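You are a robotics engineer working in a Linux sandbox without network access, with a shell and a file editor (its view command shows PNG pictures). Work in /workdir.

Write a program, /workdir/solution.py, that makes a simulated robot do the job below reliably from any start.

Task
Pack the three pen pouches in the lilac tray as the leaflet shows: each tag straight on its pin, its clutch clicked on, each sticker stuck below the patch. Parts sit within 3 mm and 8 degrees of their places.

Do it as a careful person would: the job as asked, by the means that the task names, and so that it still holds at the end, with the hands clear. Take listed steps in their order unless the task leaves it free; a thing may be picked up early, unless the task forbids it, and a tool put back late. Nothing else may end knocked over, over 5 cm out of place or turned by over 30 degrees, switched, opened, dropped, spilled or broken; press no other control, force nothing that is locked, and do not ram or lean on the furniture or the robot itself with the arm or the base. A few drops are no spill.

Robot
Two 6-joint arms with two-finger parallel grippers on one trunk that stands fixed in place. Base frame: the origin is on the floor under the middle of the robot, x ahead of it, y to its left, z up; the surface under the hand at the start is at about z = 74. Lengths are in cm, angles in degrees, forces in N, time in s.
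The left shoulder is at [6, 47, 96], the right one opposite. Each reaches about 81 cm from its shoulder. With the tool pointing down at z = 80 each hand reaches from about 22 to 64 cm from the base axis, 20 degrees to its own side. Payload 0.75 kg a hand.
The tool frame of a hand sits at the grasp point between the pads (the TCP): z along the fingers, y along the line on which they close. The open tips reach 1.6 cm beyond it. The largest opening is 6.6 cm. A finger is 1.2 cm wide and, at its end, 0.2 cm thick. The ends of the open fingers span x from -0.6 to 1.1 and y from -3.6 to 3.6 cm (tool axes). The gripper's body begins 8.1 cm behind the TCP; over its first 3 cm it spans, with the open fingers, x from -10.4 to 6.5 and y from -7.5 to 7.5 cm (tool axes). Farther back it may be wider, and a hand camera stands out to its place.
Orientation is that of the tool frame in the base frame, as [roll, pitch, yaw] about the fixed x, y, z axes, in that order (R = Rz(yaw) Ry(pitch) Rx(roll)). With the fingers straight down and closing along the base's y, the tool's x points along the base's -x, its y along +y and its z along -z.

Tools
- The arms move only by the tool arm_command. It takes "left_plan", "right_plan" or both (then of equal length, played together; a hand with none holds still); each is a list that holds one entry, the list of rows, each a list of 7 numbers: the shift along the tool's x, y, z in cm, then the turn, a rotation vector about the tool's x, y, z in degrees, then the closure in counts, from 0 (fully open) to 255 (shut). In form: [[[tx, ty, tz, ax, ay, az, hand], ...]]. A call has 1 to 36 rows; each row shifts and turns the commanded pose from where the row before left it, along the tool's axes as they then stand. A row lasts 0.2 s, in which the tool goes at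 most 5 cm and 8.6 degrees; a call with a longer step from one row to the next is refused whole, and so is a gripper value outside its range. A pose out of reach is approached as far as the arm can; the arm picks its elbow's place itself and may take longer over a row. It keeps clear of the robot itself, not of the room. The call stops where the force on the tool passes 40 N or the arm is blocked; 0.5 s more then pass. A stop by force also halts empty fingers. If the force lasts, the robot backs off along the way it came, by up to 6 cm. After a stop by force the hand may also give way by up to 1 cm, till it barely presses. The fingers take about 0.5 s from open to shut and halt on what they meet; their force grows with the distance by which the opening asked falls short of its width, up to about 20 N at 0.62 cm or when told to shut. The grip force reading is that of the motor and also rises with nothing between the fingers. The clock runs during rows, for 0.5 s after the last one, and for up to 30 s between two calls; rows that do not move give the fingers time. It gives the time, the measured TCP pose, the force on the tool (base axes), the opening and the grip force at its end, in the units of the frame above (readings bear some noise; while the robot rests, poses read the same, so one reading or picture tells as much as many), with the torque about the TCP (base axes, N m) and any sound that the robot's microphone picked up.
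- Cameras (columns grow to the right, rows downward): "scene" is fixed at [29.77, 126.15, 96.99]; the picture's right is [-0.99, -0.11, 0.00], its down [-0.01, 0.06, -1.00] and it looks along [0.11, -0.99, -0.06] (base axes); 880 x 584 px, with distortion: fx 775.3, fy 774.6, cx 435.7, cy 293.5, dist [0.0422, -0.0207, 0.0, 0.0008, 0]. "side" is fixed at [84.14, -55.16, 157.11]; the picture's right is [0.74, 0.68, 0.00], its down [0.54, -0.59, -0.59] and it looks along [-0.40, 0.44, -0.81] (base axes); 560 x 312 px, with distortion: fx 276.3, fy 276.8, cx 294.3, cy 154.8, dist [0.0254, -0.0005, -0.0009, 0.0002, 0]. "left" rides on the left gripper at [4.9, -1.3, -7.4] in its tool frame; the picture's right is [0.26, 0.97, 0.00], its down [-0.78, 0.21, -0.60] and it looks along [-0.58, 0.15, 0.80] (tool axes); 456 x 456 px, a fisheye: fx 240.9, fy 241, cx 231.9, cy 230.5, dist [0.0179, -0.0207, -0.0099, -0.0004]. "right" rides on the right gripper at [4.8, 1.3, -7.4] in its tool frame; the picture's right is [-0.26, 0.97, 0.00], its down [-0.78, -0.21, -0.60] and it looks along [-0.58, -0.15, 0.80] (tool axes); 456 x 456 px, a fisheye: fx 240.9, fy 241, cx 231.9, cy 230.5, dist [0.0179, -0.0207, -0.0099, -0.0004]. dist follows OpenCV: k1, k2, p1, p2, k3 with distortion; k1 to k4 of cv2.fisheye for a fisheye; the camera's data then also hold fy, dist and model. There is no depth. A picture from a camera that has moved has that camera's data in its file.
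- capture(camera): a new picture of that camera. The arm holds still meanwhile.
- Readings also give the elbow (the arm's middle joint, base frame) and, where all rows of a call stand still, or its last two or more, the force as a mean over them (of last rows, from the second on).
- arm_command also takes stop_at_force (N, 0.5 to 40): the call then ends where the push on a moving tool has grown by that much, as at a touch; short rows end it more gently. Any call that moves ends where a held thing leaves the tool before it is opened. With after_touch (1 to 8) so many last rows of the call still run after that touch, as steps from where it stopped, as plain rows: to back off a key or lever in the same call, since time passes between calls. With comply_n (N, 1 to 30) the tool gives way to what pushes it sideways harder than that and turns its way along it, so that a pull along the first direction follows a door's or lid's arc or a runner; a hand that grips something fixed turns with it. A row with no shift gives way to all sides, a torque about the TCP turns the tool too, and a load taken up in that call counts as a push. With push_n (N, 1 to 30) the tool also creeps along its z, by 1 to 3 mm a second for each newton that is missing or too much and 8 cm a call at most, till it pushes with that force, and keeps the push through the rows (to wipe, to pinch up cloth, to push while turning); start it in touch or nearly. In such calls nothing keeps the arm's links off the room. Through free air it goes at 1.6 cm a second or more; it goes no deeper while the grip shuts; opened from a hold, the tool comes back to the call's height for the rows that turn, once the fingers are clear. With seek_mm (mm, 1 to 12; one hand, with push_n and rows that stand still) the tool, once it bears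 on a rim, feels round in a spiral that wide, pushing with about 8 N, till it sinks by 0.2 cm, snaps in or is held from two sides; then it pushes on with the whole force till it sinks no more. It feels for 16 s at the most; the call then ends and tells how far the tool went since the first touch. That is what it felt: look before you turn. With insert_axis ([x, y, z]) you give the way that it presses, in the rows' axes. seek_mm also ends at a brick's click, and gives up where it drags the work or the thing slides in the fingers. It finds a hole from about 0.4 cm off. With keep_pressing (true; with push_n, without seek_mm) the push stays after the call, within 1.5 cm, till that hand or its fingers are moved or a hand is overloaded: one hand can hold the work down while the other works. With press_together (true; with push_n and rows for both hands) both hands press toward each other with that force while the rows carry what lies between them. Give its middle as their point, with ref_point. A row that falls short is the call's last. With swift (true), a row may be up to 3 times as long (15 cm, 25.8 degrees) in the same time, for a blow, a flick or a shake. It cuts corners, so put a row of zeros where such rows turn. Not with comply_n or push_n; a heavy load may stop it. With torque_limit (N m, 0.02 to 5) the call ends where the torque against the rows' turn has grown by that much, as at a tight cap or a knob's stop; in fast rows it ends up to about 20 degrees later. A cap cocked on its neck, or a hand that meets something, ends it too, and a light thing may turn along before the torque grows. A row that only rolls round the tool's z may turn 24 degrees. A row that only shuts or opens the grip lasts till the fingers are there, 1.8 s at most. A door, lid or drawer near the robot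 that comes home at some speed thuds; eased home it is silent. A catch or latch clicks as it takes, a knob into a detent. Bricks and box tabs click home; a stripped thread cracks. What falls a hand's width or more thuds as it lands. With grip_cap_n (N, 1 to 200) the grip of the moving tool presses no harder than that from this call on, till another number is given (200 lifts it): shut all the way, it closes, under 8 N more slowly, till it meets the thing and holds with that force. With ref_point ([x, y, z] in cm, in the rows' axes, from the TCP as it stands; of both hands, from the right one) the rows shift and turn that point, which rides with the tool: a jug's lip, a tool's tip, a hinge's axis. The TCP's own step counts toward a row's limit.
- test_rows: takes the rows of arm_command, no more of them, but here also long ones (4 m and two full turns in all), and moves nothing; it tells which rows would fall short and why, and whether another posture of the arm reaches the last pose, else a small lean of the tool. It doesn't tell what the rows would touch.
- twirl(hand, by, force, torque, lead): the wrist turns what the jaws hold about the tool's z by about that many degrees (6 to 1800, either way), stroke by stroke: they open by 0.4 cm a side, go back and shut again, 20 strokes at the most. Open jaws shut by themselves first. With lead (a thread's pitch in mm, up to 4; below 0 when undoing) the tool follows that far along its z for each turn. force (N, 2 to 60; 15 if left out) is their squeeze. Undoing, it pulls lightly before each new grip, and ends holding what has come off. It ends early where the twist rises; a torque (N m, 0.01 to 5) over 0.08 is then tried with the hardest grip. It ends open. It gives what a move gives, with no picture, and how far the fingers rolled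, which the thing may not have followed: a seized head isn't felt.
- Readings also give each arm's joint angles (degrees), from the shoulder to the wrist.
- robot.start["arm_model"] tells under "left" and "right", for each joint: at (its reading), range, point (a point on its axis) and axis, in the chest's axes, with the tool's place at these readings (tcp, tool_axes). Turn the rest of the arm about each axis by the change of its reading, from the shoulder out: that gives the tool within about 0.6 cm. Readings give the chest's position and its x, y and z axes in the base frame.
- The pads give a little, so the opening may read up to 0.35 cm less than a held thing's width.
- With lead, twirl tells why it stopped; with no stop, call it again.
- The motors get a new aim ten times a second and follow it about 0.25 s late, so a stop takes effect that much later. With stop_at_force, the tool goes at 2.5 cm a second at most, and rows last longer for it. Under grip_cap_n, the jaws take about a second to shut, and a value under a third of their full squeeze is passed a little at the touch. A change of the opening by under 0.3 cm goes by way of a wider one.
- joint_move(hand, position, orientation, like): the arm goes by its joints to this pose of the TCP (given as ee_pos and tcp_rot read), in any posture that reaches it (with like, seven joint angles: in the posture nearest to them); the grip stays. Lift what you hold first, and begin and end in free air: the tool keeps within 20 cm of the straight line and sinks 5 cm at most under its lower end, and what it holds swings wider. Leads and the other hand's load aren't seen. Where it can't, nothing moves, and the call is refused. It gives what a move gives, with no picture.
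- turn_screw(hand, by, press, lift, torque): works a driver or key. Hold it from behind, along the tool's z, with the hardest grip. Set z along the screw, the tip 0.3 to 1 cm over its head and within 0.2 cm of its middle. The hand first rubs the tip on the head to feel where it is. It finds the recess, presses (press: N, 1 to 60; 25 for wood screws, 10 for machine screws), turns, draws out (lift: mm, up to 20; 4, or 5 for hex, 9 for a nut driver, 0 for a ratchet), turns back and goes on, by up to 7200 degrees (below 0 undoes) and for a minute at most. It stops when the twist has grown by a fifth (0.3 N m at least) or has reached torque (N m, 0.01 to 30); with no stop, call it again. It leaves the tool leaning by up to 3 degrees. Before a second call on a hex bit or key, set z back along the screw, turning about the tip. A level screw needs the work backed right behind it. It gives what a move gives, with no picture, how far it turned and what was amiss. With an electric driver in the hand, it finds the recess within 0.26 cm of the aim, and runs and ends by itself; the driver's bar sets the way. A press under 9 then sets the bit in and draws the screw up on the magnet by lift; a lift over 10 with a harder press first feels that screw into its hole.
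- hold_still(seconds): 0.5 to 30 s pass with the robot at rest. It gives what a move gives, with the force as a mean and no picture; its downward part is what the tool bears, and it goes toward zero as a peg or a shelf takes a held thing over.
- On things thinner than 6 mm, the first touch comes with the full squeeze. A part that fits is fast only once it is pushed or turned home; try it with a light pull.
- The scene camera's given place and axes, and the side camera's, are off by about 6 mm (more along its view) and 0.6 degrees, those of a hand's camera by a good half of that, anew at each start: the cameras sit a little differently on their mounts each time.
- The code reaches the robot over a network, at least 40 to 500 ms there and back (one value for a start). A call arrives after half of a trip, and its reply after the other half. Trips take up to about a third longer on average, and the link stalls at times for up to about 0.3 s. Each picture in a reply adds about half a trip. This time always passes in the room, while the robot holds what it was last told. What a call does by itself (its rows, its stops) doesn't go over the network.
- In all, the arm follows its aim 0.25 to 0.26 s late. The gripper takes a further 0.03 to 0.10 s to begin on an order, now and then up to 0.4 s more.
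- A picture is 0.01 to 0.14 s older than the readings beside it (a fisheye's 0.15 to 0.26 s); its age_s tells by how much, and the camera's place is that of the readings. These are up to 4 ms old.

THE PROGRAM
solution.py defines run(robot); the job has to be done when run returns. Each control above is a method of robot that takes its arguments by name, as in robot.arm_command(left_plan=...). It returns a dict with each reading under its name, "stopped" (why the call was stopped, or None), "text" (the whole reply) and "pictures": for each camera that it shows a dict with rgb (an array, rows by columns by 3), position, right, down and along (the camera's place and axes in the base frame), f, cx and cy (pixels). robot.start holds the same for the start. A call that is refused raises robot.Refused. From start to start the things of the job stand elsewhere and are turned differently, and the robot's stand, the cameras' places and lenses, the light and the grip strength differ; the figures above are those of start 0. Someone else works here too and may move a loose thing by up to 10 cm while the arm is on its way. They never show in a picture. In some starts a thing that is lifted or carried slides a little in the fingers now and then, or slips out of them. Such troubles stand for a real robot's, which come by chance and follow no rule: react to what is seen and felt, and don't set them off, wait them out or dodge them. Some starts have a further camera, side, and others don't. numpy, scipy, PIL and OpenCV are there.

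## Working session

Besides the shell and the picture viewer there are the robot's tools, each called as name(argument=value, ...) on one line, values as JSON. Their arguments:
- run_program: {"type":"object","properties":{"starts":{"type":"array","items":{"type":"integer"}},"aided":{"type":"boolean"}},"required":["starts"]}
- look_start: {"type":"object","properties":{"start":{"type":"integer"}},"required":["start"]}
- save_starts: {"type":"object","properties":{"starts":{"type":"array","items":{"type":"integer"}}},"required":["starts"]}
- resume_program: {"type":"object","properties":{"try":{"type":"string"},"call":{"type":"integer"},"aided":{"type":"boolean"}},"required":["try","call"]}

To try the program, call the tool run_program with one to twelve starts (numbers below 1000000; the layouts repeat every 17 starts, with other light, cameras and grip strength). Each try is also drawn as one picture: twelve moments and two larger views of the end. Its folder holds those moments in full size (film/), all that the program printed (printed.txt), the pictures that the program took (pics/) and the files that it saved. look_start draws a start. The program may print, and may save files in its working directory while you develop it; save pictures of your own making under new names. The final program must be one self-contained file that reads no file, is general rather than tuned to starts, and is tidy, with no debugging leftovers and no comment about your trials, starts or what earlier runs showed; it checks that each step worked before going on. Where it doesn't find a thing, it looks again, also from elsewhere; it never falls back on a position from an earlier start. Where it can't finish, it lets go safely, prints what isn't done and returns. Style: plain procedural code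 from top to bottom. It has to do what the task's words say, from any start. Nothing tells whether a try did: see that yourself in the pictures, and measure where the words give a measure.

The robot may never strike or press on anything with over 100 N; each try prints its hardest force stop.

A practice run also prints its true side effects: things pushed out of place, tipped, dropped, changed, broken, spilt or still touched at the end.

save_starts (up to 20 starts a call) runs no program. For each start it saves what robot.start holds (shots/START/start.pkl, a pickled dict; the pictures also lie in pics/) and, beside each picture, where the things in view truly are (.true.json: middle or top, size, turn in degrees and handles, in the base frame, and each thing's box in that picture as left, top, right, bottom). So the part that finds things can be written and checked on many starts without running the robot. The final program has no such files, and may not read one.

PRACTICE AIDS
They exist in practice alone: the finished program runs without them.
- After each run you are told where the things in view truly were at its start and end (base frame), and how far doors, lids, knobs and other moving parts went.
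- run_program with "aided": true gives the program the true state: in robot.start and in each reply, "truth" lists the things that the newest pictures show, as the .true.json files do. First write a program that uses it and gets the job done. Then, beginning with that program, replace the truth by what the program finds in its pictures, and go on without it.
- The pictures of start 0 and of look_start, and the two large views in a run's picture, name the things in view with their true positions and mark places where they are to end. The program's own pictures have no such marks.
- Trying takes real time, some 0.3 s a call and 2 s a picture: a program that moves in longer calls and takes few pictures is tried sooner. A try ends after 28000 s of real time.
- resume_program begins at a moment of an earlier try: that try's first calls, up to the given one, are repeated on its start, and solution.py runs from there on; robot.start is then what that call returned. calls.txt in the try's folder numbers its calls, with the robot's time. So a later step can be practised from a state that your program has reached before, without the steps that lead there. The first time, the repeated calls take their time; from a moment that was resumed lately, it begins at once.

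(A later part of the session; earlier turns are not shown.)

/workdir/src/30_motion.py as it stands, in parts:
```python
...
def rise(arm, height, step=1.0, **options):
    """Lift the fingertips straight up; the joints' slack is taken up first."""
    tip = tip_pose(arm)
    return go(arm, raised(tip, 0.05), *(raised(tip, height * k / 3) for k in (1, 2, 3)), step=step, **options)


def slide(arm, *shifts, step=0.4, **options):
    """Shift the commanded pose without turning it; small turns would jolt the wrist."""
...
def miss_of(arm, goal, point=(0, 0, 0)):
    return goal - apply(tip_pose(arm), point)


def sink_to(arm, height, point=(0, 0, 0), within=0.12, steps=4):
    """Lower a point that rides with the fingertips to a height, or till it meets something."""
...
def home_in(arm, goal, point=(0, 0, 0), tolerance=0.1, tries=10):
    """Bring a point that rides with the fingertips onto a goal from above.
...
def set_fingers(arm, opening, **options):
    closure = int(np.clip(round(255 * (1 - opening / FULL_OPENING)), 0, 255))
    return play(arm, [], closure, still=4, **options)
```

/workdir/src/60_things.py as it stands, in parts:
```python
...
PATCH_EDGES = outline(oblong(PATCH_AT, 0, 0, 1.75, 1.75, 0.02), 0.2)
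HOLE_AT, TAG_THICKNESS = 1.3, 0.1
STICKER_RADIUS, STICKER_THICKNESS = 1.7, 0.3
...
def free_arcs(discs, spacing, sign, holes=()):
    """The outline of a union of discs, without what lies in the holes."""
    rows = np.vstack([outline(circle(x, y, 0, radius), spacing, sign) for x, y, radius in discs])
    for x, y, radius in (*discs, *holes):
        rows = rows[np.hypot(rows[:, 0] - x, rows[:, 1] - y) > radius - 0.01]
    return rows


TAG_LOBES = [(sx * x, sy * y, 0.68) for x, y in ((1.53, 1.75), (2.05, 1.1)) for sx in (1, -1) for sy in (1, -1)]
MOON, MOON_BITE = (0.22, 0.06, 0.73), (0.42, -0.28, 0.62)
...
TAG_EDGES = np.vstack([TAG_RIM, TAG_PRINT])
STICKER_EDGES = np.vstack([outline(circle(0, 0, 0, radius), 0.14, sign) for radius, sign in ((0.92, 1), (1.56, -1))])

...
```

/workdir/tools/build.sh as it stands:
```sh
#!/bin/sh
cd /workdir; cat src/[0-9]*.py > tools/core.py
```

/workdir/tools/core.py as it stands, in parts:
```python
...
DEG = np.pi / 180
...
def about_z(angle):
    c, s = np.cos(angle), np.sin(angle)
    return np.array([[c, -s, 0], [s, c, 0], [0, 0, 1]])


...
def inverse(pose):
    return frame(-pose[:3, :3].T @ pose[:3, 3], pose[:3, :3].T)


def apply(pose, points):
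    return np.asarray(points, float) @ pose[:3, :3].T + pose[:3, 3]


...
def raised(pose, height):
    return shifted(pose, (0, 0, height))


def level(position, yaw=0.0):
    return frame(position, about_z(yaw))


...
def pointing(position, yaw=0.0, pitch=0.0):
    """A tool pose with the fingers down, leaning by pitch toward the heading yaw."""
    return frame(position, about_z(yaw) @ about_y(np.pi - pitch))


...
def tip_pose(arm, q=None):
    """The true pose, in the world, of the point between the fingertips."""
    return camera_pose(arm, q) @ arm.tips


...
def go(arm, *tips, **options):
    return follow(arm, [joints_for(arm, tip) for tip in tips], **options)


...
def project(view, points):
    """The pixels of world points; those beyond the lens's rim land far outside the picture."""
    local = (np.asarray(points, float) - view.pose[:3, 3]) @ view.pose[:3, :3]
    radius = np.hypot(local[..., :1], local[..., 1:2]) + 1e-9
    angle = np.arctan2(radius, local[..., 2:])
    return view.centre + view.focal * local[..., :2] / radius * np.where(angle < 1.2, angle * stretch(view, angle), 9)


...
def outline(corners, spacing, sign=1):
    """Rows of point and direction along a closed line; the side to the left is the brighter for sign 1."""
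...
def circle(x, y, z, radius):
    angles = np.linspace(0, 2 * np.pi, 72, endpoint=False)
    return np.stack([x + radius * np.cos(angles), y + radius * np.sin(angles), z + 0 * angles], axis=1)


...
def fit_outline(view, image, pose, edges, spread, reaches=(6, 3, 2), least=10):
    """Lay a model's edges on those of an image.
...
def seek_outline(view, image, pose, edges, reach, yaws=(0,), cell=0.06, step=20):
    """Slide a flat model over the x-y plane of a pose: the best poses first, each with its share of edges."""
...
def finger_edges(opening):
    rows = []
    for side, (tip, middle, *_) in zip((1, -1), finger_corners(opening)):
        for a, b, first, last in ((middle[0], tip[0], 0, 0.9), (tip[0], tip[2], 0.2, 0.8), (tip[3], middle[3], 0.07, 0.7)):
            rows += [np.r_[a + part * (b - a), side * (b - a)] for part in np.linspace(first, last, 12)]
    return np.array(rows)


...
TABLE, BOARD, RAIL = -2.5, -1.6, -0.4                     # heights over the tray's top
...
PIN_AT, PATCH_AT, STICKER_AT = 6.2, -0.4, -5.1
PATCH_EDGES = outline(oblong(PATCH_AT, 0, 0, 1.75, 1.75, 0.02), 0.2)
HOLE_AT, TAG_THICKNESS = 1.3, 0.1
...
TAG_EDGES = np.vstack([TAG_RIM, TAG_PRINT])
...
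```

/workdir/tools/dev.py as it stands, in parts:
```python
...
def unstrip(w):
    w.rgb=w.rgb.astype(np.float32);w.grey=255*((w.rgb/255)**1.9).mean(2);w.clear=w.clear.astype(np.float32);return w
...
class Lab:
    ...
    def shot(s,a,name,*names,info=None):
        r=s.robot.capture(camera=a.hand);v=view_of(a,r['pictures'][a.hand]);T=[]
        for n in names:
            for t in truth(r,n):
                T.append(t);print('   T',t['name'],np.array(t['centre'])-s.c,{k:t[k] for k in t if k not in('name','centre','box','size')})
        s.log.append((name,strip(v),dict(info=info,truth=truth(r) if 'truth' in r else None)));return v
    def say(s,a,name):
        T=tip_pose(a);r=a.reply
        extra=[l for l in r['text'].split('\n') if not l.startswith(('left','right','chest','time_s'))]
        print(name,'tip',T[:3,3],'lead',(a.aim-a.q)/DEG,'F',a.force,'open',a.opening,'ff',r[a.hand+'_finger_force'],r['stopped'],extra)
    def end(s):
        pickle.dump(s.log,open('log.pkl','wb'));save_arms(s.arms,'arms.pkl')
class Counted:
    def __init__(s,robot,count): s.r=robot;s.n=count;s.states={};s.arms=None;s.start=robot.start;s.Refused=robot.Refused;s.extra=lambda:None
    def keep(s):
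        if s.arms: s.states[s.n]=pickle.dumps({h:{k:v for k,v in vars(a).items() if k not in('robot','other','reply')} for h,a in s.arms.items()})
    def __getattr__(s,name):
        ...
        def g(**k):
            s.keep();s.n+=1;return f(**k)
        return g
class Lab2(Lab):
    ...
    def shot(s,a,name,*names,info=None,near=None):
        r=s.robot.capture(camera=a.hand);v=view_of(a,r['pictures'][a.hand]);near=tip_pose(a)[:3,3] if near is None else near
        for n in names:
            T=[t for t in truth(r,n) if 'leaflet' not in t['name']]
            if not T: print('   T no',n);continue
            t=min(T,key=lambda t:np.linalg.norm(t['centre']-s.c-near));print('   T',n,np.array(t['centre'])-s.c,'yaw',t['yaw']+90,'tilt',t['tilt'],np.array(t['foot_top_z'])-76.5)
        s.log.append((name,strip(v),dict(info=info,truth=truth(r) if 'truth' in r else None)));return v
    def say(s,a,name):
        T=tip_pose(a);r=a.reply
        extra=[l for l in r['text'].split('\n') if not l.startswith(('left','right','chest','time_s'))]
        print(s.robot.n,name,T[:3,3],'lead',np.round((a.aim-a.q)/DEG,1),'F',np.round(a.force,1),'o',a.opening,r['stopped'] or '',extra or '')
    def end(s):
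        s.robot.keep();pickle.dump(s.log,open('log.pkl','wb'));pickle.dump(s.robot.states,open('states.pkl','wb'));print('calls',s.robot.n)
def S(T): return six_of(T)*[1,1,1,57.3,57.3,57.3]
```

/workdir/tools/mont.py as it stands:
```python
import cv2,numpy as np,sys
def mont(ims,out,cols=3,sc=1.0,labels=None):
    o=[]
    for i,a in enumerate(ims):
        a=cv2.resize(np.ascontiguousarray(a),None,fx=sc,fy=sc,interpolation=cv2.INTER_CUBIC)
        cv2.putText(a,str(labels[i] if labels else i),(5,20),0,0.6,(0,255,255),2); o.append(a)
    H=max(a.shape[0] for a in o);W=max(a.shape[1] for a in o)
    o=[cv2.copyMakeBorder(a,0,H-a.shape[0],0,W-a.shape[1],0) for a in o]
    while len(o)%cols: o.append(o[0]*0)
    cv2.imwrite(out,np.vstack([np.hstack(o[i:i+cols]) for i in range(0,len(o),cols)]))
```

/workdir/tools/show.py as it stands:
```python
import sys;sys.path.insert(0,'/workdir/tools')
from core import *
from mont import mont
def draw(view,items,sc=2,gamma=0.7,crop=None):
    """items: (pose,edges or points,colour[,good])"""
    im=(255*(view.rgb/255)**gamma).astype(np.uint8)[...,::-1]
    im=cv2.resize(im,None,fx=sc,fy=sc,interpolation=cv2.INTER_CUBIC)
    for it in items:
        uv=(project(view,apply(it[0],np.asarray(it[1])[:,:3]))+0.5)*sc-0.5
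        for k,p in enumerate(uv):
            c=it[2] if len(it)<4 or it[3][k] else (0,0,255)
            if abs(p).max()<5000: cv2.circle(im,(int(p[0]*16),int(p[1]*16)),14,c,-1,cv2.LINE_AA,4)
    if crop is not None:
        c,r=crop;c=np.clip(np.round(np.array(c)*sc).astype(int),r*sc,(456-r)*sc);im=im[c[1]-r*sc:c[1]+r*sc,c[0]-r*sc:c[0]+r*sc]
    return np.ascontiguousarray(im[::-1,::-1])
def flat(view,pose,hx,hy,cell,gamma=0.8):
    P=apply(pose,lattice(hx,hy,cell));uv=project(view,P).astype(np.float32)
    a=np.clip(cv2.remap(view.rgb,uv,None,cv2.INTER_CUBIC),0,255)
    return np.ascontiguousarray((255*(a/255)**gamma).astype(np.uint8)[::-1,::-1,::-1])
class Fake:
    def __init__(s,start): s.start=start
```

```bash
cd /workdir
cat >> tools/dev.py <<'E'
def patch(v,T=level((0,0,2))):
    r=seek_outline(v,v.grey,T,PATCH_EDGES,1,np.arange(-4,5,2)*DEG)
    f=fit_outline(v,v.grey,r[0][1],PATCH_EDGES,[.5,.5,.5,.005,.005,.1],(4,2,2))
    if f.share<.9 or f.seen<.9: print('  patch',f.share,f.seen)
    return f.pose
def tagfit(v,T,tilt=.1):
    r=seek_outline(v,v.grey,T,TAG_EDGES,1,np.arange(-12,13,3)*DEG)
    f=fit_outline(v,v.grey,r[0][1],TAG_EDGES,[.5,.5,.3,tilt,tilt,.1],(4,2,2))
    if f.share<.75: print('  tag',f.share,f.seen)
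    return f.pose
E
cat > solution.py <<'E'
import sys;sys.path.insert(0,'/workdir/tools')
from dev import *
def run(robot):
    L=Lab2(robot,'017_start0',69);a=L.arms['right']
    rise(a,3)
    T=level((-0.8,-19,-0.3),-4*DEG);grip=pointing((0.24,0,-0.3),0,10*DEG);G=T@grip
    go(a,raised(G,8),raised(G,3));set_fingers(a,5.4);T=tagfit(L.shot(a,'over tag'),T,.01);G=T@grip
    home_in(a,G[:3,3]+(0,0,0.8),tolerance=0.1);sink_to(a,G[2,3]);L.say(a,'down')
    set_fingers(a,0);L.say(a,'shut');rise(a,3)
    H=level((PIN_AT-HOLE_AT,0,2.1))@grip
    go(a,raised(tip_pose(a),4),raised(H,5),raised(H,2));L.say(a,'over pin');held=inverse(grip)
    for off in((0,0),(0,.1),(0,-.1),(.1,0),(-.1,0),(0,.16),(0,-.16),(.16,0),(-.16,0)):
        v=L.shot(a,'over');held=inverse(tip_pose(a))@tagfit(v,tip_pose(a)@held);P=patch(v)
        hole=apply(held,(HOLE_AT,0,0));pin=apply(P,(PIN_AT,0,0))
        home_in(a,pin+(*off,1.25),hole,tolerance=0.04);sink_to(a,pin[2]+1.2,hole)
        out=[-miss_of(a,pin,hole)];n=L.robot.n
        for k in range(3):
            slide(a,(0,0,-0.25));out.append(-miss_of(a,pin,hole))
        print(n,off,S(inverse(grip)@inverse(held))[3:],P[:2,3],*out,round(a.force[2],1))
        rise(a,1.8)
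    L.end()
E
```

```text
(no output)
```

resume_program(try="017_start0", call=69, aided=true)

```text
start 0: the program ran to its end; ended at 450 s after 160 calls; force stops 4, the hardest at 40 N; side effects: swing tag is still touched; pen pouch is still touched; picture: runs/021_start0/film.png
truly, at the start (base frame, cm): black pen pouch middle [42.1, 14.0, 77.0], turned -88.0 degrees; small hang tag middle [35.9, -31.5, 76.2], turned -87.0 degrees; domed sticker middle [35.9, -46.1, 76.3], turned -90.0 degrees; blue pen pouch middle [42.5, 5.5, 77.0], turned -91.0 degrees; small hang tag middle [42.5, -31.5, 76.2], turned -94.0 degrees; domed sticker middle [42.5, -46.1, 76.3], turned -90.0 degrees; red pen pouch middle [47.0, 30.0, 76.1], turned -83.0 degrees; small hang tag middle [49.1, -31.5, 76.2], turned -88.0 degrees; domed sticker middle [49.1, -46.1, 76.3], turned -90.0 degrees; pin clutch middle [45.8, -39.8, 75.5], turned 151.0 degrees; pin clutch middle [31.9, -47.5, 75.5], turned 128.0 degrees; pin clutch middle [59.0, -52.7, 74.6], turned -105.0 degrees; lilac packing tray middle [43.3, -12.5, 75.7], turned -90.0 degrees; green work board middle [42.5, -12.5, 75.0], turned -90.0 degrees
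truly, at the end (base frame, cm): black pen pouch middle [42.2, 14.1, 77.0], turned -88.0 degrees; small hang tag middle [36.1, -31.4, 76.2], turned -87.0 degrees; domed sticker middle [36.1, -46.0, 76.3], turned -90.0 degrees; blue pen pouch middle [44.5, -12.8, 78.1], turned -100.0 degrees; small hang tag middle [50.8, -10.2, 79.2], turned -7.0 degrees; domed sticker middle [42.7, -46.0, 76.3], turned -90.0 degrees; red pen pouch middle [47.0, 30.0, 76.1], turned -83.0 degrees; small hang tag middle [49.3, -31.4, 76.2], turned -88.0 degrees; domed sticker middle [49.3, -46.0, 76.3], turned -90.0 degrees; pin clutch middle [46.0, -39.7, 75.5], turned 151.0 degrees; pin clutch middle [32.1, -47.4, 75.5], turned 129.0 degrees; pin clutch middle [59.0, -52.7, 74.6], turned -105.0 degrees; lilac packing tray middle [44.5, -11.9, 75.7], turned -90.0 degrees; green work board middle [42.7, -12.4, 75.0], turned -90.0 degrees; tagging leaflet middle [76.0, -7.2, 87.3], turned -101.0 degrees; blue work board middle [53.0, -12.5, 53.1], turned -90.0 degrees
77 down [ -0.62 -19.05  -0.73] lead [-0.4  0.6 -0.  -1.4  0.3  1. ] F [1.1 1.5 3.6] o 5.38  
78 shut [ -0.63 -19.1   -0.77] lead [-0.4  0.5  0.  -1.1  0.2  0.6] F [-1.   0.1  3.2] o 3.91  
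80 over pin [ 5.56 -0.43  3.78] lead [ 0.   0.   0.5 -0.8 -0.5  0.5] F [-3.8 -3.5  2.5] o 3.91  
  tag 0.6062176165803109 0.8391304347826087
  patch 1.0 0.8857142857142857
85 (0, 0) [-1.72 -0.06 -5.66] [0.17 0.06] [0.02 0.02 1.28] [ 0.   -0.02  1.1 ] [ 0.04 -0.05  1.06] [ 0.09 -0.02  1.03] 7.9
  tag 0.6105263157894737 0.8260869565217391
97 (0, 0.1) [-1.63  3.23 -5.86] [0.13 0.02] [-0.03  0.08  1.21] [0.02 0.1  1.13] [0.06 0.12 1.11] [0.11 0.15 1.12] 9.0
  tag 0.5661375661375662 0.8217391304347826
107 (0, -0.1) [-2.07  4.07 -6.4 ] [0.22 0.01] [ 0.01 -0.06  1.28] [ 0.01 -0.03  1.15] [ 0.05 -0.01  1.13] [0.12 0.   1.13] 8.7
  tag 0.6073298429319371 0.8304347826086956
120 (0.1, 0) [-1.64  4.76 -5.48] [0.24 0.04] [0.13 0.05 1.25] [0.21 0.07 1.23] [0.34 0.11 1.25] [0.37 0.14 1.24] 9.3
  tag 0.5968586387434555 0.8304347826086956
  patch 1.0 0.6714285714285714
129 (-0.1, 0) [-2.24  5.06 -6.51] [ 0.26 -0.  ] [-0.12 -0.    1.32] [-0.07  0.03  1.31] [0.01 0.05 1.27] [0.05 0.08 1.27] 9.0
  tag 0.6052631578947368 0.8260869565217391
  patch 1.0 0.8428571428571429
144 (0, 0.16) [-2.11  2.8  -5.59] [ 0.28 -0.05] [0.18 0.23 1.33] [0.23 0.25 1.33] [0.29 0.28 1.33] [0.35 0.34 1.31] 17.4
  tag 0.5989583333333334 0.8347826086956521
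  patch 1.0 0.8142857142857143
161 (0, -0.16) [-2.76  0.48 -5.62] [0.34 0.07] [ 0.24 -0.07  1.38] [ 0.28 -0.03  1.37] [ 0.33 -0.01  1.36] [0.37 0.04 1.36] 19.9
  tag 0.6290322580645161 0.808695652173913
  patch 1.0 0.6428571428571429
177 (0.16, 0) [-1.65 -2.33  5.92] [0.46 0.26] [0.43 0.13 1.48] [0.47 0.16 1.47] [0.55 0.18 1.5 ] [0.61 0.25 1.48] 30.4
  tag 0.5989304812834224 0.8130434782608695
  patch 1.0 0.6285714285714286
224 (-0.16, 0) [-2.43 -6.18  6.35] [0.86 0.55] [1.22 2.04 1.27] [1.3  2.03 1.08] [1.37 2.04 1.05] [1.47 2.11 1.  ] 22.0
calls 229
```

```bash
cd /workdir
cat > tools/t4.py <<'E'
from show import *; from dev import *
L=pickle.load(open(f'runs/021_start0/log.pkl','rb'));o=[]
grip=pointing((0.24,0,-0.3),0,10*DEG)
for k in (0,1,2,3):
    n,v,I=L[k];v=unstrip(v);tip=v.pose@v.tips;T=tip@inverse(grip) if k else level((-.8,-19,-.3))
    r=seek_outline(v,v.grey,T,TAG_EDGES,1,np.arange(-12,13,3)*DEG)
    f=fit_outline(v,v.grey,r[0][1],TAG_EDGES,[.5,.5,.3,.1,.1,.1],(4,2,2))
    print(k,S(f.pose),f.share,[(t['centre']-C0,t['yaw'],t['tilt']) for t in I['truth'] if t['name']=='small hang tag' and t['centre'][2]>77])
    o.append(draw(v,[(f.pose,TAG_EDGES,(0,255,0),f.good),(tip,finger_edges(v.opening),(255,255,0))],4,0.6,(project(v,f.pose[:3,3]),85)))
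mont(o,'v/a.png',2,1)
E
python3 tools/t4.py
```

```text
0 [ -0.81 -19.07  -0.34  -0.06  -0.7   -4.01] 1.0 []
1 [ 5.22 -0.45  4.3  -1.22 -0.32 -6.63] 0.6062176165803109 [(array([ 5.3, -0.4,  4.2]), -91.0, 1)]
2 [ 4.91  0.3   4.36 -2.28 -2.41  4.64] 0.5154639175257731 [(array([5. , 0.3, 4.4]), -91.0, 4)]
3 [ 5.38  0.41  5.93  3.13 -6.08 -4.78] 0.5392670157068062 [(array([5.4, 0.4, 5.9]), -90.0, 8)]
```

View /workdir/v/a.png

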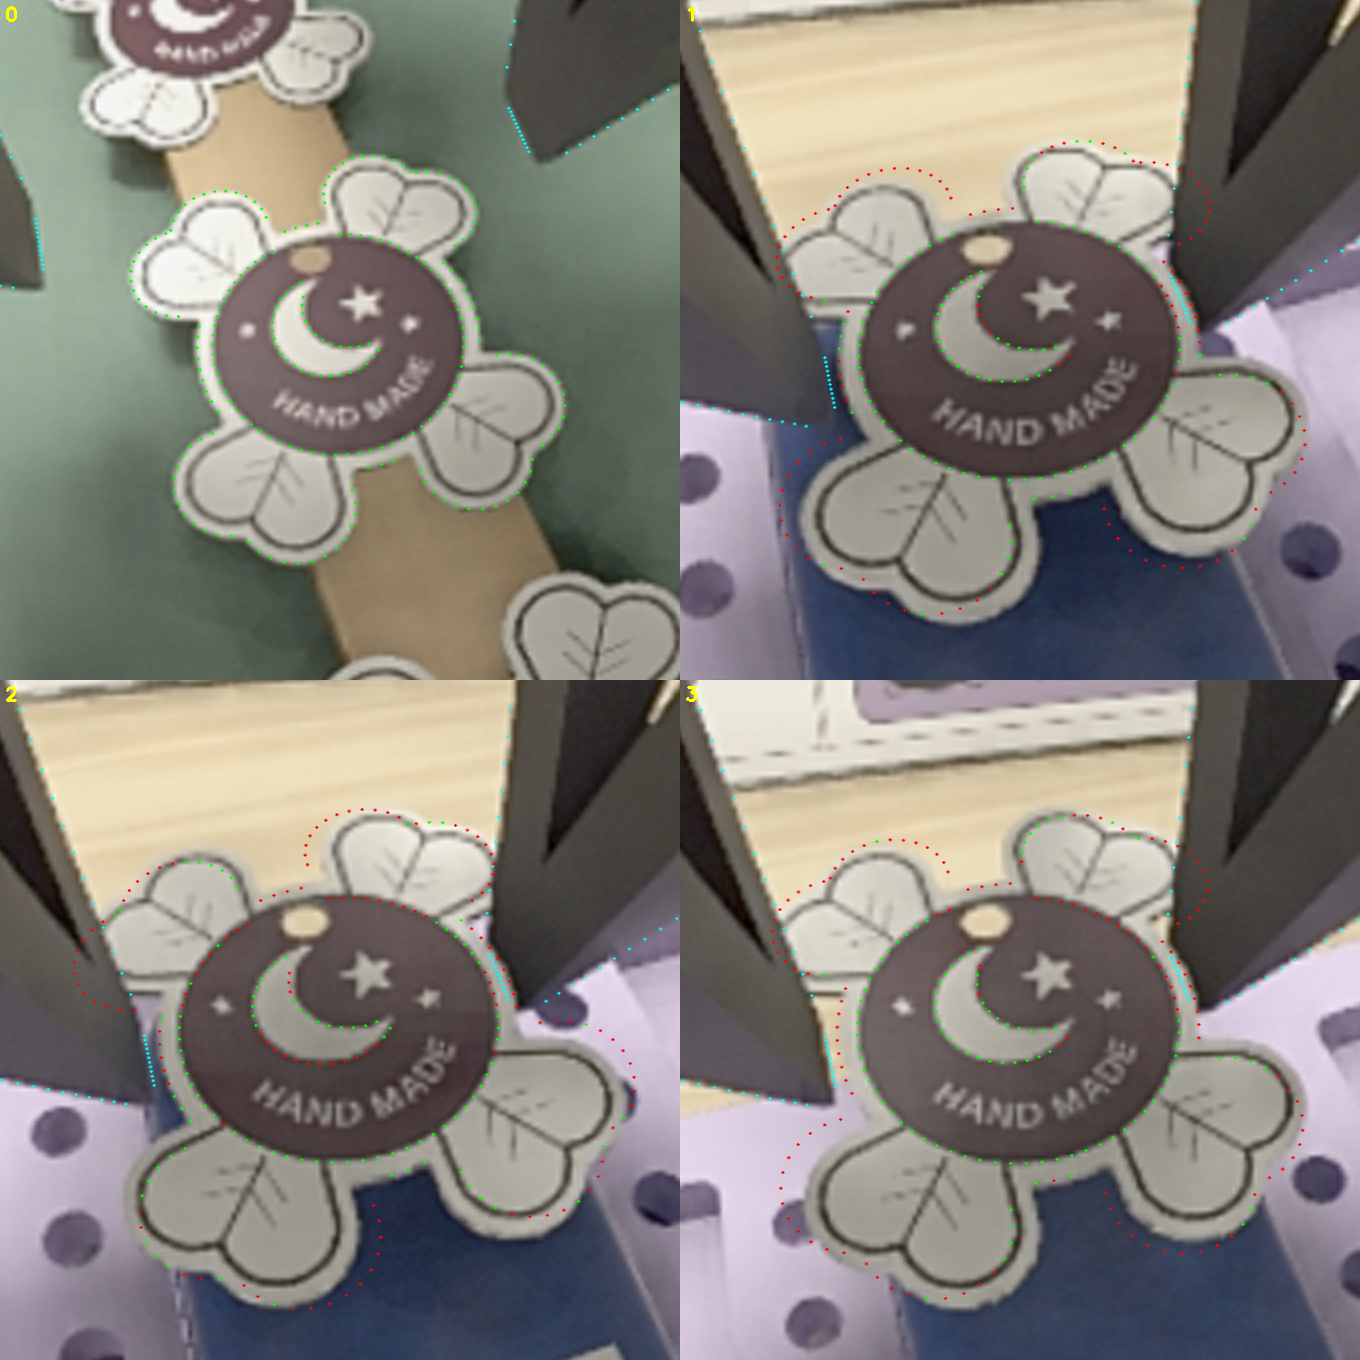

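```bash
cd /workdir; cat > tools/t5.py <<'E'
from show import *; from dev import *
ims=[]
for run,k,p in (('021_start0',0,(-.8,-19,-.3)),('018_start0',4,(-.8,-19,-.3)),('018_start0',3,(-.8,-19,-.3))):
    n,v,I=pickle.load(open(f'runs/{run}/log.pkl','rb'))[k];v=unstrip(v)
    T=tagfit(v,level(p));ims.append(flat(v,T,3,3,0.00625,1).astype(np.float32))
im=np.mean(ims,0);im=np.clip(im*1.15,0,255).astype(np.uint8)
px=lambda x,y:(int((3-y)/.00625*16),int((3-x)/.00625*16))
for g in np.arange(-2.5,2.6,.5):
    for h in np.arange(-2.5,2.6,.5): cv2.circle(im,px(g,h),40,(0,0,255),-1,cv2.LINE_AA,4)
for e in TAG_EDGES: cv2.circle(im,px(*e[:2]),30,(0,255,0),-1,cv2.LINE_AA,4)
cv2.imwrite('v/a.png',im)
E
python3 tools/t5.py
```

```text
(no output)
```

View /workdir/v/a.png

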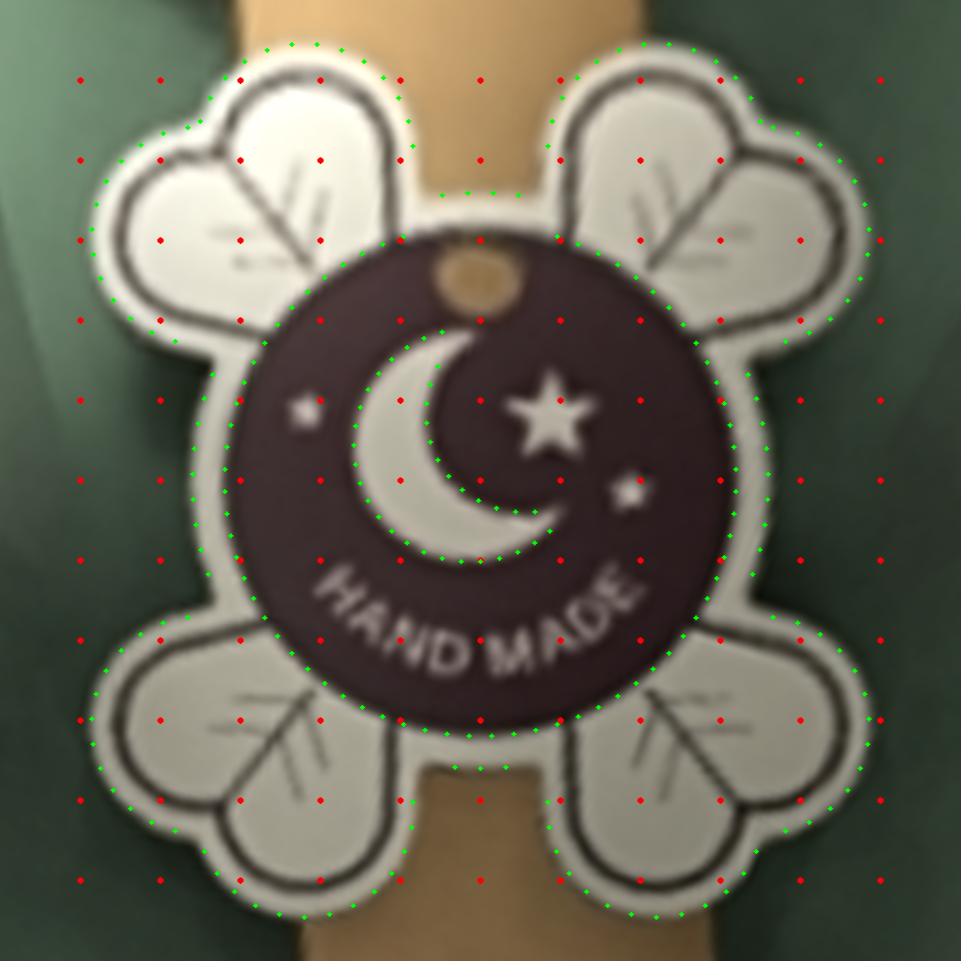

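```bash
cd /workdir; python3 - <<'E'
p='src/60_things.py';s=open(p).read()
i=s.index('TAG_LOBES =');j=s.index('STICKER_EDGES')
s=s[:i]+'''def leaf_lines():
    """Both edges of the dark line round each of a tag's four leaves."""
    leaf = np.vstack([(1.2, 0.56, 0), circle(2.03, 1.09, 0, 0.52)[np.r_[54:72, 0:18]],
                      circle(1.53, 1.75, 0, 0.52)[np.r_[70:72, 0:35]], (0.86, 1.15, 0)])
    lines = np.vstack([outline(leaf * (sx, sy, 1), 0.2, sx * sy) for sx in (1, -1) for sy in (1, -1)])
    lines = lines[np.hypot(lines[:, 0], lines[:, 1]) > 1.8]
    inward = 0.05 * lines[:, 3:] @ about_z(np.pi / 2).T
    return np.vstack([np.hstack([lines[:, :3] + sign * inward, sign * lines[:, 3:]]) for sign in (1, -1)])


MOON, MOON_BITE = (0.22, 0.06, 0.73), (0.42, -0.28, 0.62)
TAG_PRINT = np.vstack([free_arcs([(0, 0, 1.6)], 0.14, -1, [(HOLE_AT, 0, 0.45)]),
                       free_arcs([MOON], 0.12, 1, [(*MOON_BITE[:2], 0.72)]),
                       [row for row in free_arcs([MOON_BITE], 0.12, -1) if np.hypot(*(row[:2] - MOON[:2])) < 0.6]])
TAG_EDGES = np.vstack([leaf_lines(), TAG_PRINT])
'''+s[j:]
s=s.replace("HOLE_AT, TAG_THICKNESS = 1.3, 0.1","HOLE_AT, TAG_THICKNESS = 1.28, 0.1")
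open(p,'w').write(s)
E
sh tools/build.sh; python3 tools/t5.py; cp v/a.png v/b.png; python3 tools/t4.py; python3 -c "
import cv2,numpy as np
a=cv2.imread('v/a.png');b=cv2.imread('v/b.png');cv2.imwrite('v/a.png',np.hstack([cv2.resize(b,(680,680),interpolation=cv2.INTER_AREA),a[:680,680:]]))"
```

```text
0 [ -0.8  -19.08  -0.38   0.13  -0.36  -3.96] 1.0 []
1 [ 5.28 -0.46  4.21 -1.33 -0.74 -0.94] 0.9830508474576272 [(array([ 5.3, -0.4,  4.2]), -91.0, 1)]
2 [ 4.95  0.29  4.34 -1.52 -4.4  -0.51] 0.9872881355932204 [(array([5. , 0.3, 4.4]), -91.0, 4)]
3 [ 5.45  0.4   5.86  1.33 -8.43  0.4 ] 0.9957627118644068 [(array([5.4, 0.4, 5.9]), -90.0, 8)]
```

View /workdir/v/a.png

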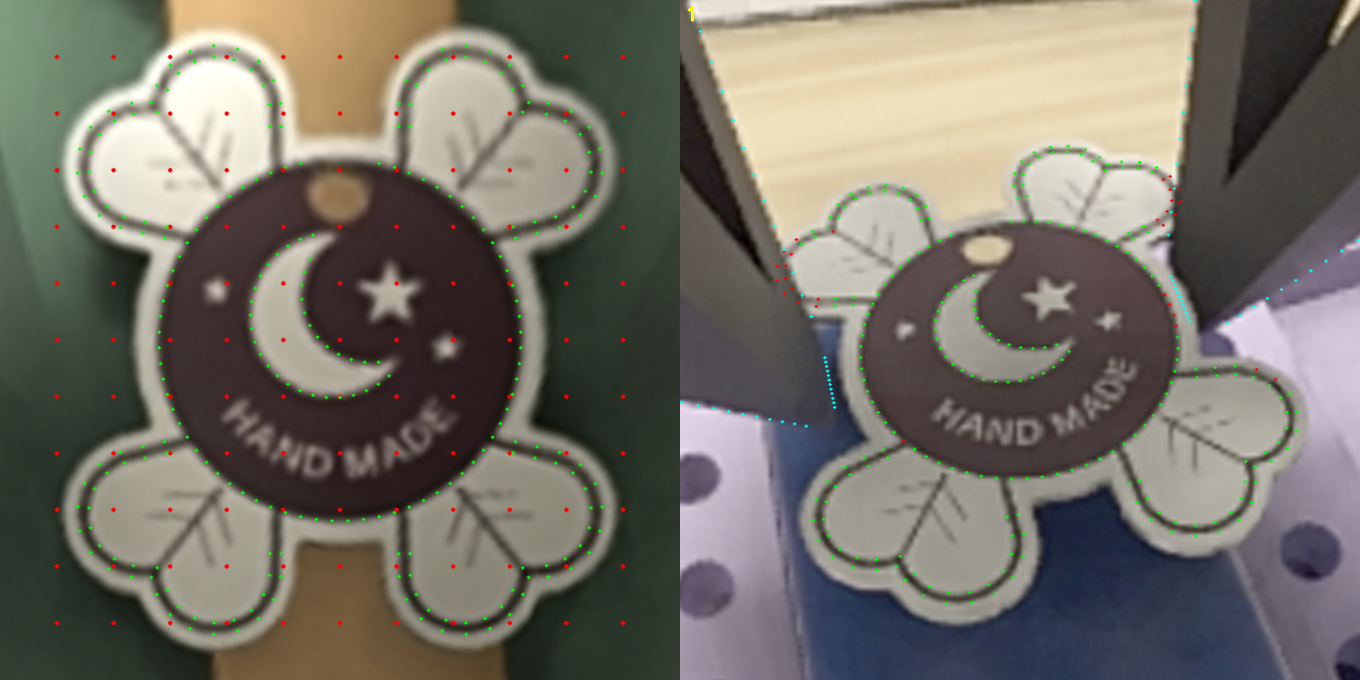

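```bash
cd /workdir; python3 - <<'E'
p='tools/dev.py';s=open(p).read()
s=s.replace("s.keep();s.n+=1;return f(**k)","s.keep();s.n+=1;r=f(**k);s.replies[s.n]={k:v for k,v in r.items() if k not in('pictures','truth')};return r").replace("s.states={};","s.states={};s.replies={};")
s=s.replace("print('calls',s.robot.n)","pickle.dump(s.robot.replies,open('replies.pkl','wb'));print('calls',s.robot.n)")
open(p,'w').write(s)
E
cat > solution.py <<'E'
import sys;sys.path.insert(0,'/workdir/tools')
from dev import *
def run(robot):
    L=Lab2(robot,'021_start0',80);a=L.arms['right']
    grip=pointing((0.24,0,-0.3),0,10*DEG);held=inverse(grip)
    for off in((0,0),(0,.1),(0,-.1),(.1,0),(-.1,0),(0,.15),(0,-.15),(.15,0),(-.15,0)):
        v=L.shot(a,'over');held=inverse(tip_pose(a))@tagfit(v,tip_pose(a)@held);P=patch(v)
        hole=apply(held,(HOLE_AT,0,0));pin=apply(P,(PIN_AT,0,0))
        home_in(a,pin+(*off,1.5),hole,tolerance=0.04)
        out=[-miss_of(a,pin,hole)];n=L.robot.n;f0=a.force[2]
        for k in range(5):
            slide(a,(0,0,-0.25));out.append(-miss_of(a,pin,hole))
            if a.force[2]>f0+2.5 or out[-1][2]<.6: break
        print(n,off,S(inverse(grip)@inverse(held))[3:],P[:2,3],out[0],*out[-3:],round(a.force[2]-f0,1))
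        rise(a,2.2)
        if abs(a.force).max()>15 or a.reply['stopped']: break
    L.end()
E
```

```text
(no output)
```

resume_program(try="021_start0", call=80, aided=true)

```text
start 0: the program ran to its end; ended at 403 s after 112 calls; force stops 0; side effects: swing tag is still touched; picture: runs/022_start0/film.png
truly, at the start (base frame, cm): black pen pouch middle [42.1, 14.0, 77.0], turned -88.0 degrees; small hang tag middle [35.9, -31.5, 76.2], turned -87.0 degrees; domed sticker middle [35.9, -46.1, 76.3], turned -90.0 degrees; blue pen pouch middle [42.5, 5.5, 77.0], turned -91.0 degrees; small hang tag middle [42.5, -31.5, 76.2], turned -94.0 degrees; domed sticker middle [42.5, -46.1, 76.3], turned -90.0 degrees; red pen pouch middle [47.0, 30.0, 76.1], turned -83.0 degrees; small hang tag middle [49.1, -31.5, 76.2], turned -88.0 degrees; domed sticker middle [49.1, -46.1, 76.3], turned -90.0 degrees; pin clutch middle [45.8, -39.8, 75.5], turned 151.0 degrees; pin clutch middle [31.9, -47.5, 75.5], turned 128.0 degrees; pin clutch middle [59.0, -52.7, 74.6], turned -105.0 degrees; lilac packing tray middle [43.3, -12.5, 75.7], turned -90.0 degrees; green work board middle [42.5, -12.5, 75.0], turned -90.0 degrees
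truly, at the end (base frame, cm): black pen pouch middle [42.1, 14.0, 77.0], turned -88.0 degrees; small hang tag middle [35.9, -31.5, 76.2], turned -87.0 degrees; domed sticker middle [35.9, -46.1, 76.3], turned -90.0 degrees; blue pen pouch middle [43.4, -12.6, 77.4], turned -90.0 degrees; small hang tag middle [48.5, -12.5, 81.8], turned -82.0 degrees; domed sticker middle [42.5, -46.1, 76.3], turned -90.0 degrees; red pen pouch middle [47.0, 30.0, 76.1], turned -83.0 degrees; small hang tag middle [49.1, -31.5, 76.2], turned -88.0 degrees; domed sticker middle [49.1, -46.1, 76.3], turned -90.0 degrees; pin clutch middle [45.8, -39.8, 75.5], turned 151.0 degrees; pin clutch middle [31.9, -47.5, 75.5], turned 129.0 degrees; pin clutch middle [59.0, -52.7, 74.6], turned -105.0 degrees; lilac packing tray middle [43.4, -12.4, 75.7], turned -90.0 degrees; green work board middle [42.5, -12.5, 75.0], turned -90.0 degrees; tagging leaflet middle [76.0, -7.2, 87.3], turned -101.0 degrees; blue work board middle [53.0, -12.5, 53.1], turned -90.0 degrees
  patch 1.0 0.8857142857142857
84 (0, 0) [-0.82  0.38 -0.03] [0.17 0.05] [ 0.   -0.01  1.63] [-0.01 -0.06  0.93] [-0.02 -0.06  0.63] [ 0.04 -0.02  0.47] 1.5
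95 (0, 0.1) [-0.72  0.45  0.01] [0.04 0.05] [0.01 0.13 1.6 ] [-0.02  0.09  1.05] [-0.    0.04  0.77] [-0.    0.07  0.58] 0.7
105 (0, -0.1) [-0.71  0.62  0.05] [0.07 0.1 ] [-0.02 -0.09  1.61] [-0.01 -0.09  0.95] [ 0.04 -0.1   0.68] [ 0.05 -0.09  0.61] 3.0
125 (0.1, 0) [-0.78  0.79  0.08] [0.11 0.07] [0.06 0.01 1.64] [0.08 0.02 0.93] [0.12 0.03 0.78] [0.16 0.03 0.75] 3.0
142 (-0.1, 0) [-0.09  3.16  0.07] [0.19 0.1 ] [-0.08 -0.02  1.62] [-0.03 -0.05  1.  ] [ 0.   -0.02  0.94] [0.04 0.   0.92] 4.7
  patch 1.0 0.8857142857142857
153 (0, 0.15) [0.01 2.59 0.18] [0.17 0.1 ] [-0.    0.16  1.66] [-0.01  0.12  1.16] [0.04 0.14 1.11] [0.09 0.16 1.11] 4.4
168 (0, -0.15) [0.04 2.58 0.19] [0.22 0.13] [ 0.03 -0.1   1.47] [ 0.03 -0.1   1.47] [ 0.04 -0.08  1.22] [ 0.08 -0.06  1.22] 2.8
  patch 1.0 0.7285714285714285
179 (0.15, 0) [-0.08  2.5   0.19] [0.23 0.15] [0.13 0.04 1.67] [0.14 0.04 1.36] [0.19 0.07 1.36] [0.28 0.13 1.35] 3.2
  patch 1.0 0.6714285714285714
189 (-0.15, 0) [-0.57  1.64  0.16] [0.23 0.03] [-0.14 -0.01  1.61] [-0.14 -0.01  1.61] [-0.09 -0.01  1.48] [-0.04  0.02  1.42] 4.0
calls 192
```

```bash
cd /workdir; cat > tools/t4.py <<'E'
from show import *; from dev import *
L=pickle.load(open(f'runs/022_start0/log.pkl','rb'));o=[]
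grip=pointing((0.24,0,-0.3),0,10*DEG);held=inverse(grip)
for k in range(len(L)):
    n,v,I=L[k];v=unstrip(v);tip=v.pose@v.tips;T=tagfit(v,tip@held);held=inverse(tip)@T
    print(k,S(grip@held),v.opening,S(patch(v)),[(t['centre']-C0,t['yaw'],t['tilt']) for t in I['truth'] if t['name']=='small hang tag' and t['centre'][2]>77],T[:3,3])
    if k in(0,4,8):o.append(draw(v,[(tip,finger_edges(v.opening),(255,255,0))],3,0.6,(project(v,T[:3,3]),85)))
mont(o,'v/a.png',3,1)
E
python3 tools/t4.py
```

```text
  patch 1.0 0.8857142857142857
0 [-0.04 -0.03  0.12 -0.81 -0.38 -0.18] 3.91 [ 0.17  0.05  1.97 -0.01 -0.   -0.31] [(array([ 5.3, -0.4,  4.2]), -91.0, 1)] [ 5.29 -0.47  4.2 ]
1 [-0.05 -0.03  0.12 -0.71 -0.45 -0.12] 3.93 [ 0.04  0.05  1.97  0.   -0.02 -0.33] [(array([4.9, 0.1, 4.3]), -91.0, 1)] [4.92 0.1  4.3 ]
2 [-0.05 -0.03  0.12 -0.71 -0.62 -0.07] 3.93 [ 0.07  0.1   1.97 -0.    0.   -0.11] [(array([4.9, 0.1, 4.6]), -90.0, 2)] [4.9  0.12 4.57]
3 [-0.05 -0.03  0.12 -0.78 -0.79 -0.05] 3.93 [ 0.11  0.07  1.96 -0.02  0.03 -0.53] [(array([5. , 0.1, 4.9]), -88.0, 5)] [5.   0.11 4.85]
4 [-0.07 -0.03  0.14 -0.1  -3.16  0.05] 3.93 [ 0.19  0.1   2.    0.    0.01 -0.32] [(array([5.2, 0.3, 4.8]), -87.0, 10)] [5.15 0.25 4.83]
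  patch 1.0 0.8857142857142857
5 [-0.06 -0.02  0.13 -0.02 -2.59  0.18] 3.93 [ 0.17  0.1   1.95 -0.01  0.03 -0.21] [(array([5.1, 0.1, 5.1]), -87.0, 12)] [5.1  0.09 5.06]
6 [-0.06 -0.02  0.13  0.01 -2.58  0.2 ] 3.93 [ 0.22  0.13  1.98 -0.02 -0.01 -0.09] [(array([5. , 0.2, 5.1]), -86.0, 14)] [5.02 0.18 5.11]
  patch 1.0 0.7285714285714285
7 [-0.06 -0.02  0.13 -0.11 -2.5   0.18] 3.93 [ 0.23  0.15  1.97 -0.02 -0.01 -0.08] [(array([5.5, 0.2, 5.3]), -84.0, 17)] [5.52 0.19 5.27]
  patch 1.0 0.6714285714285714
8 [-0.07 -0.02  0.14 -0.59 -1.64  0.05] 3.93 [ 0.23  0.03  1.98 -0.01  0.02 -0.07] [(array([5.6, 0.3, 5.3]), -83.0, 18)] [5.64 0.27 5.3 ]
```

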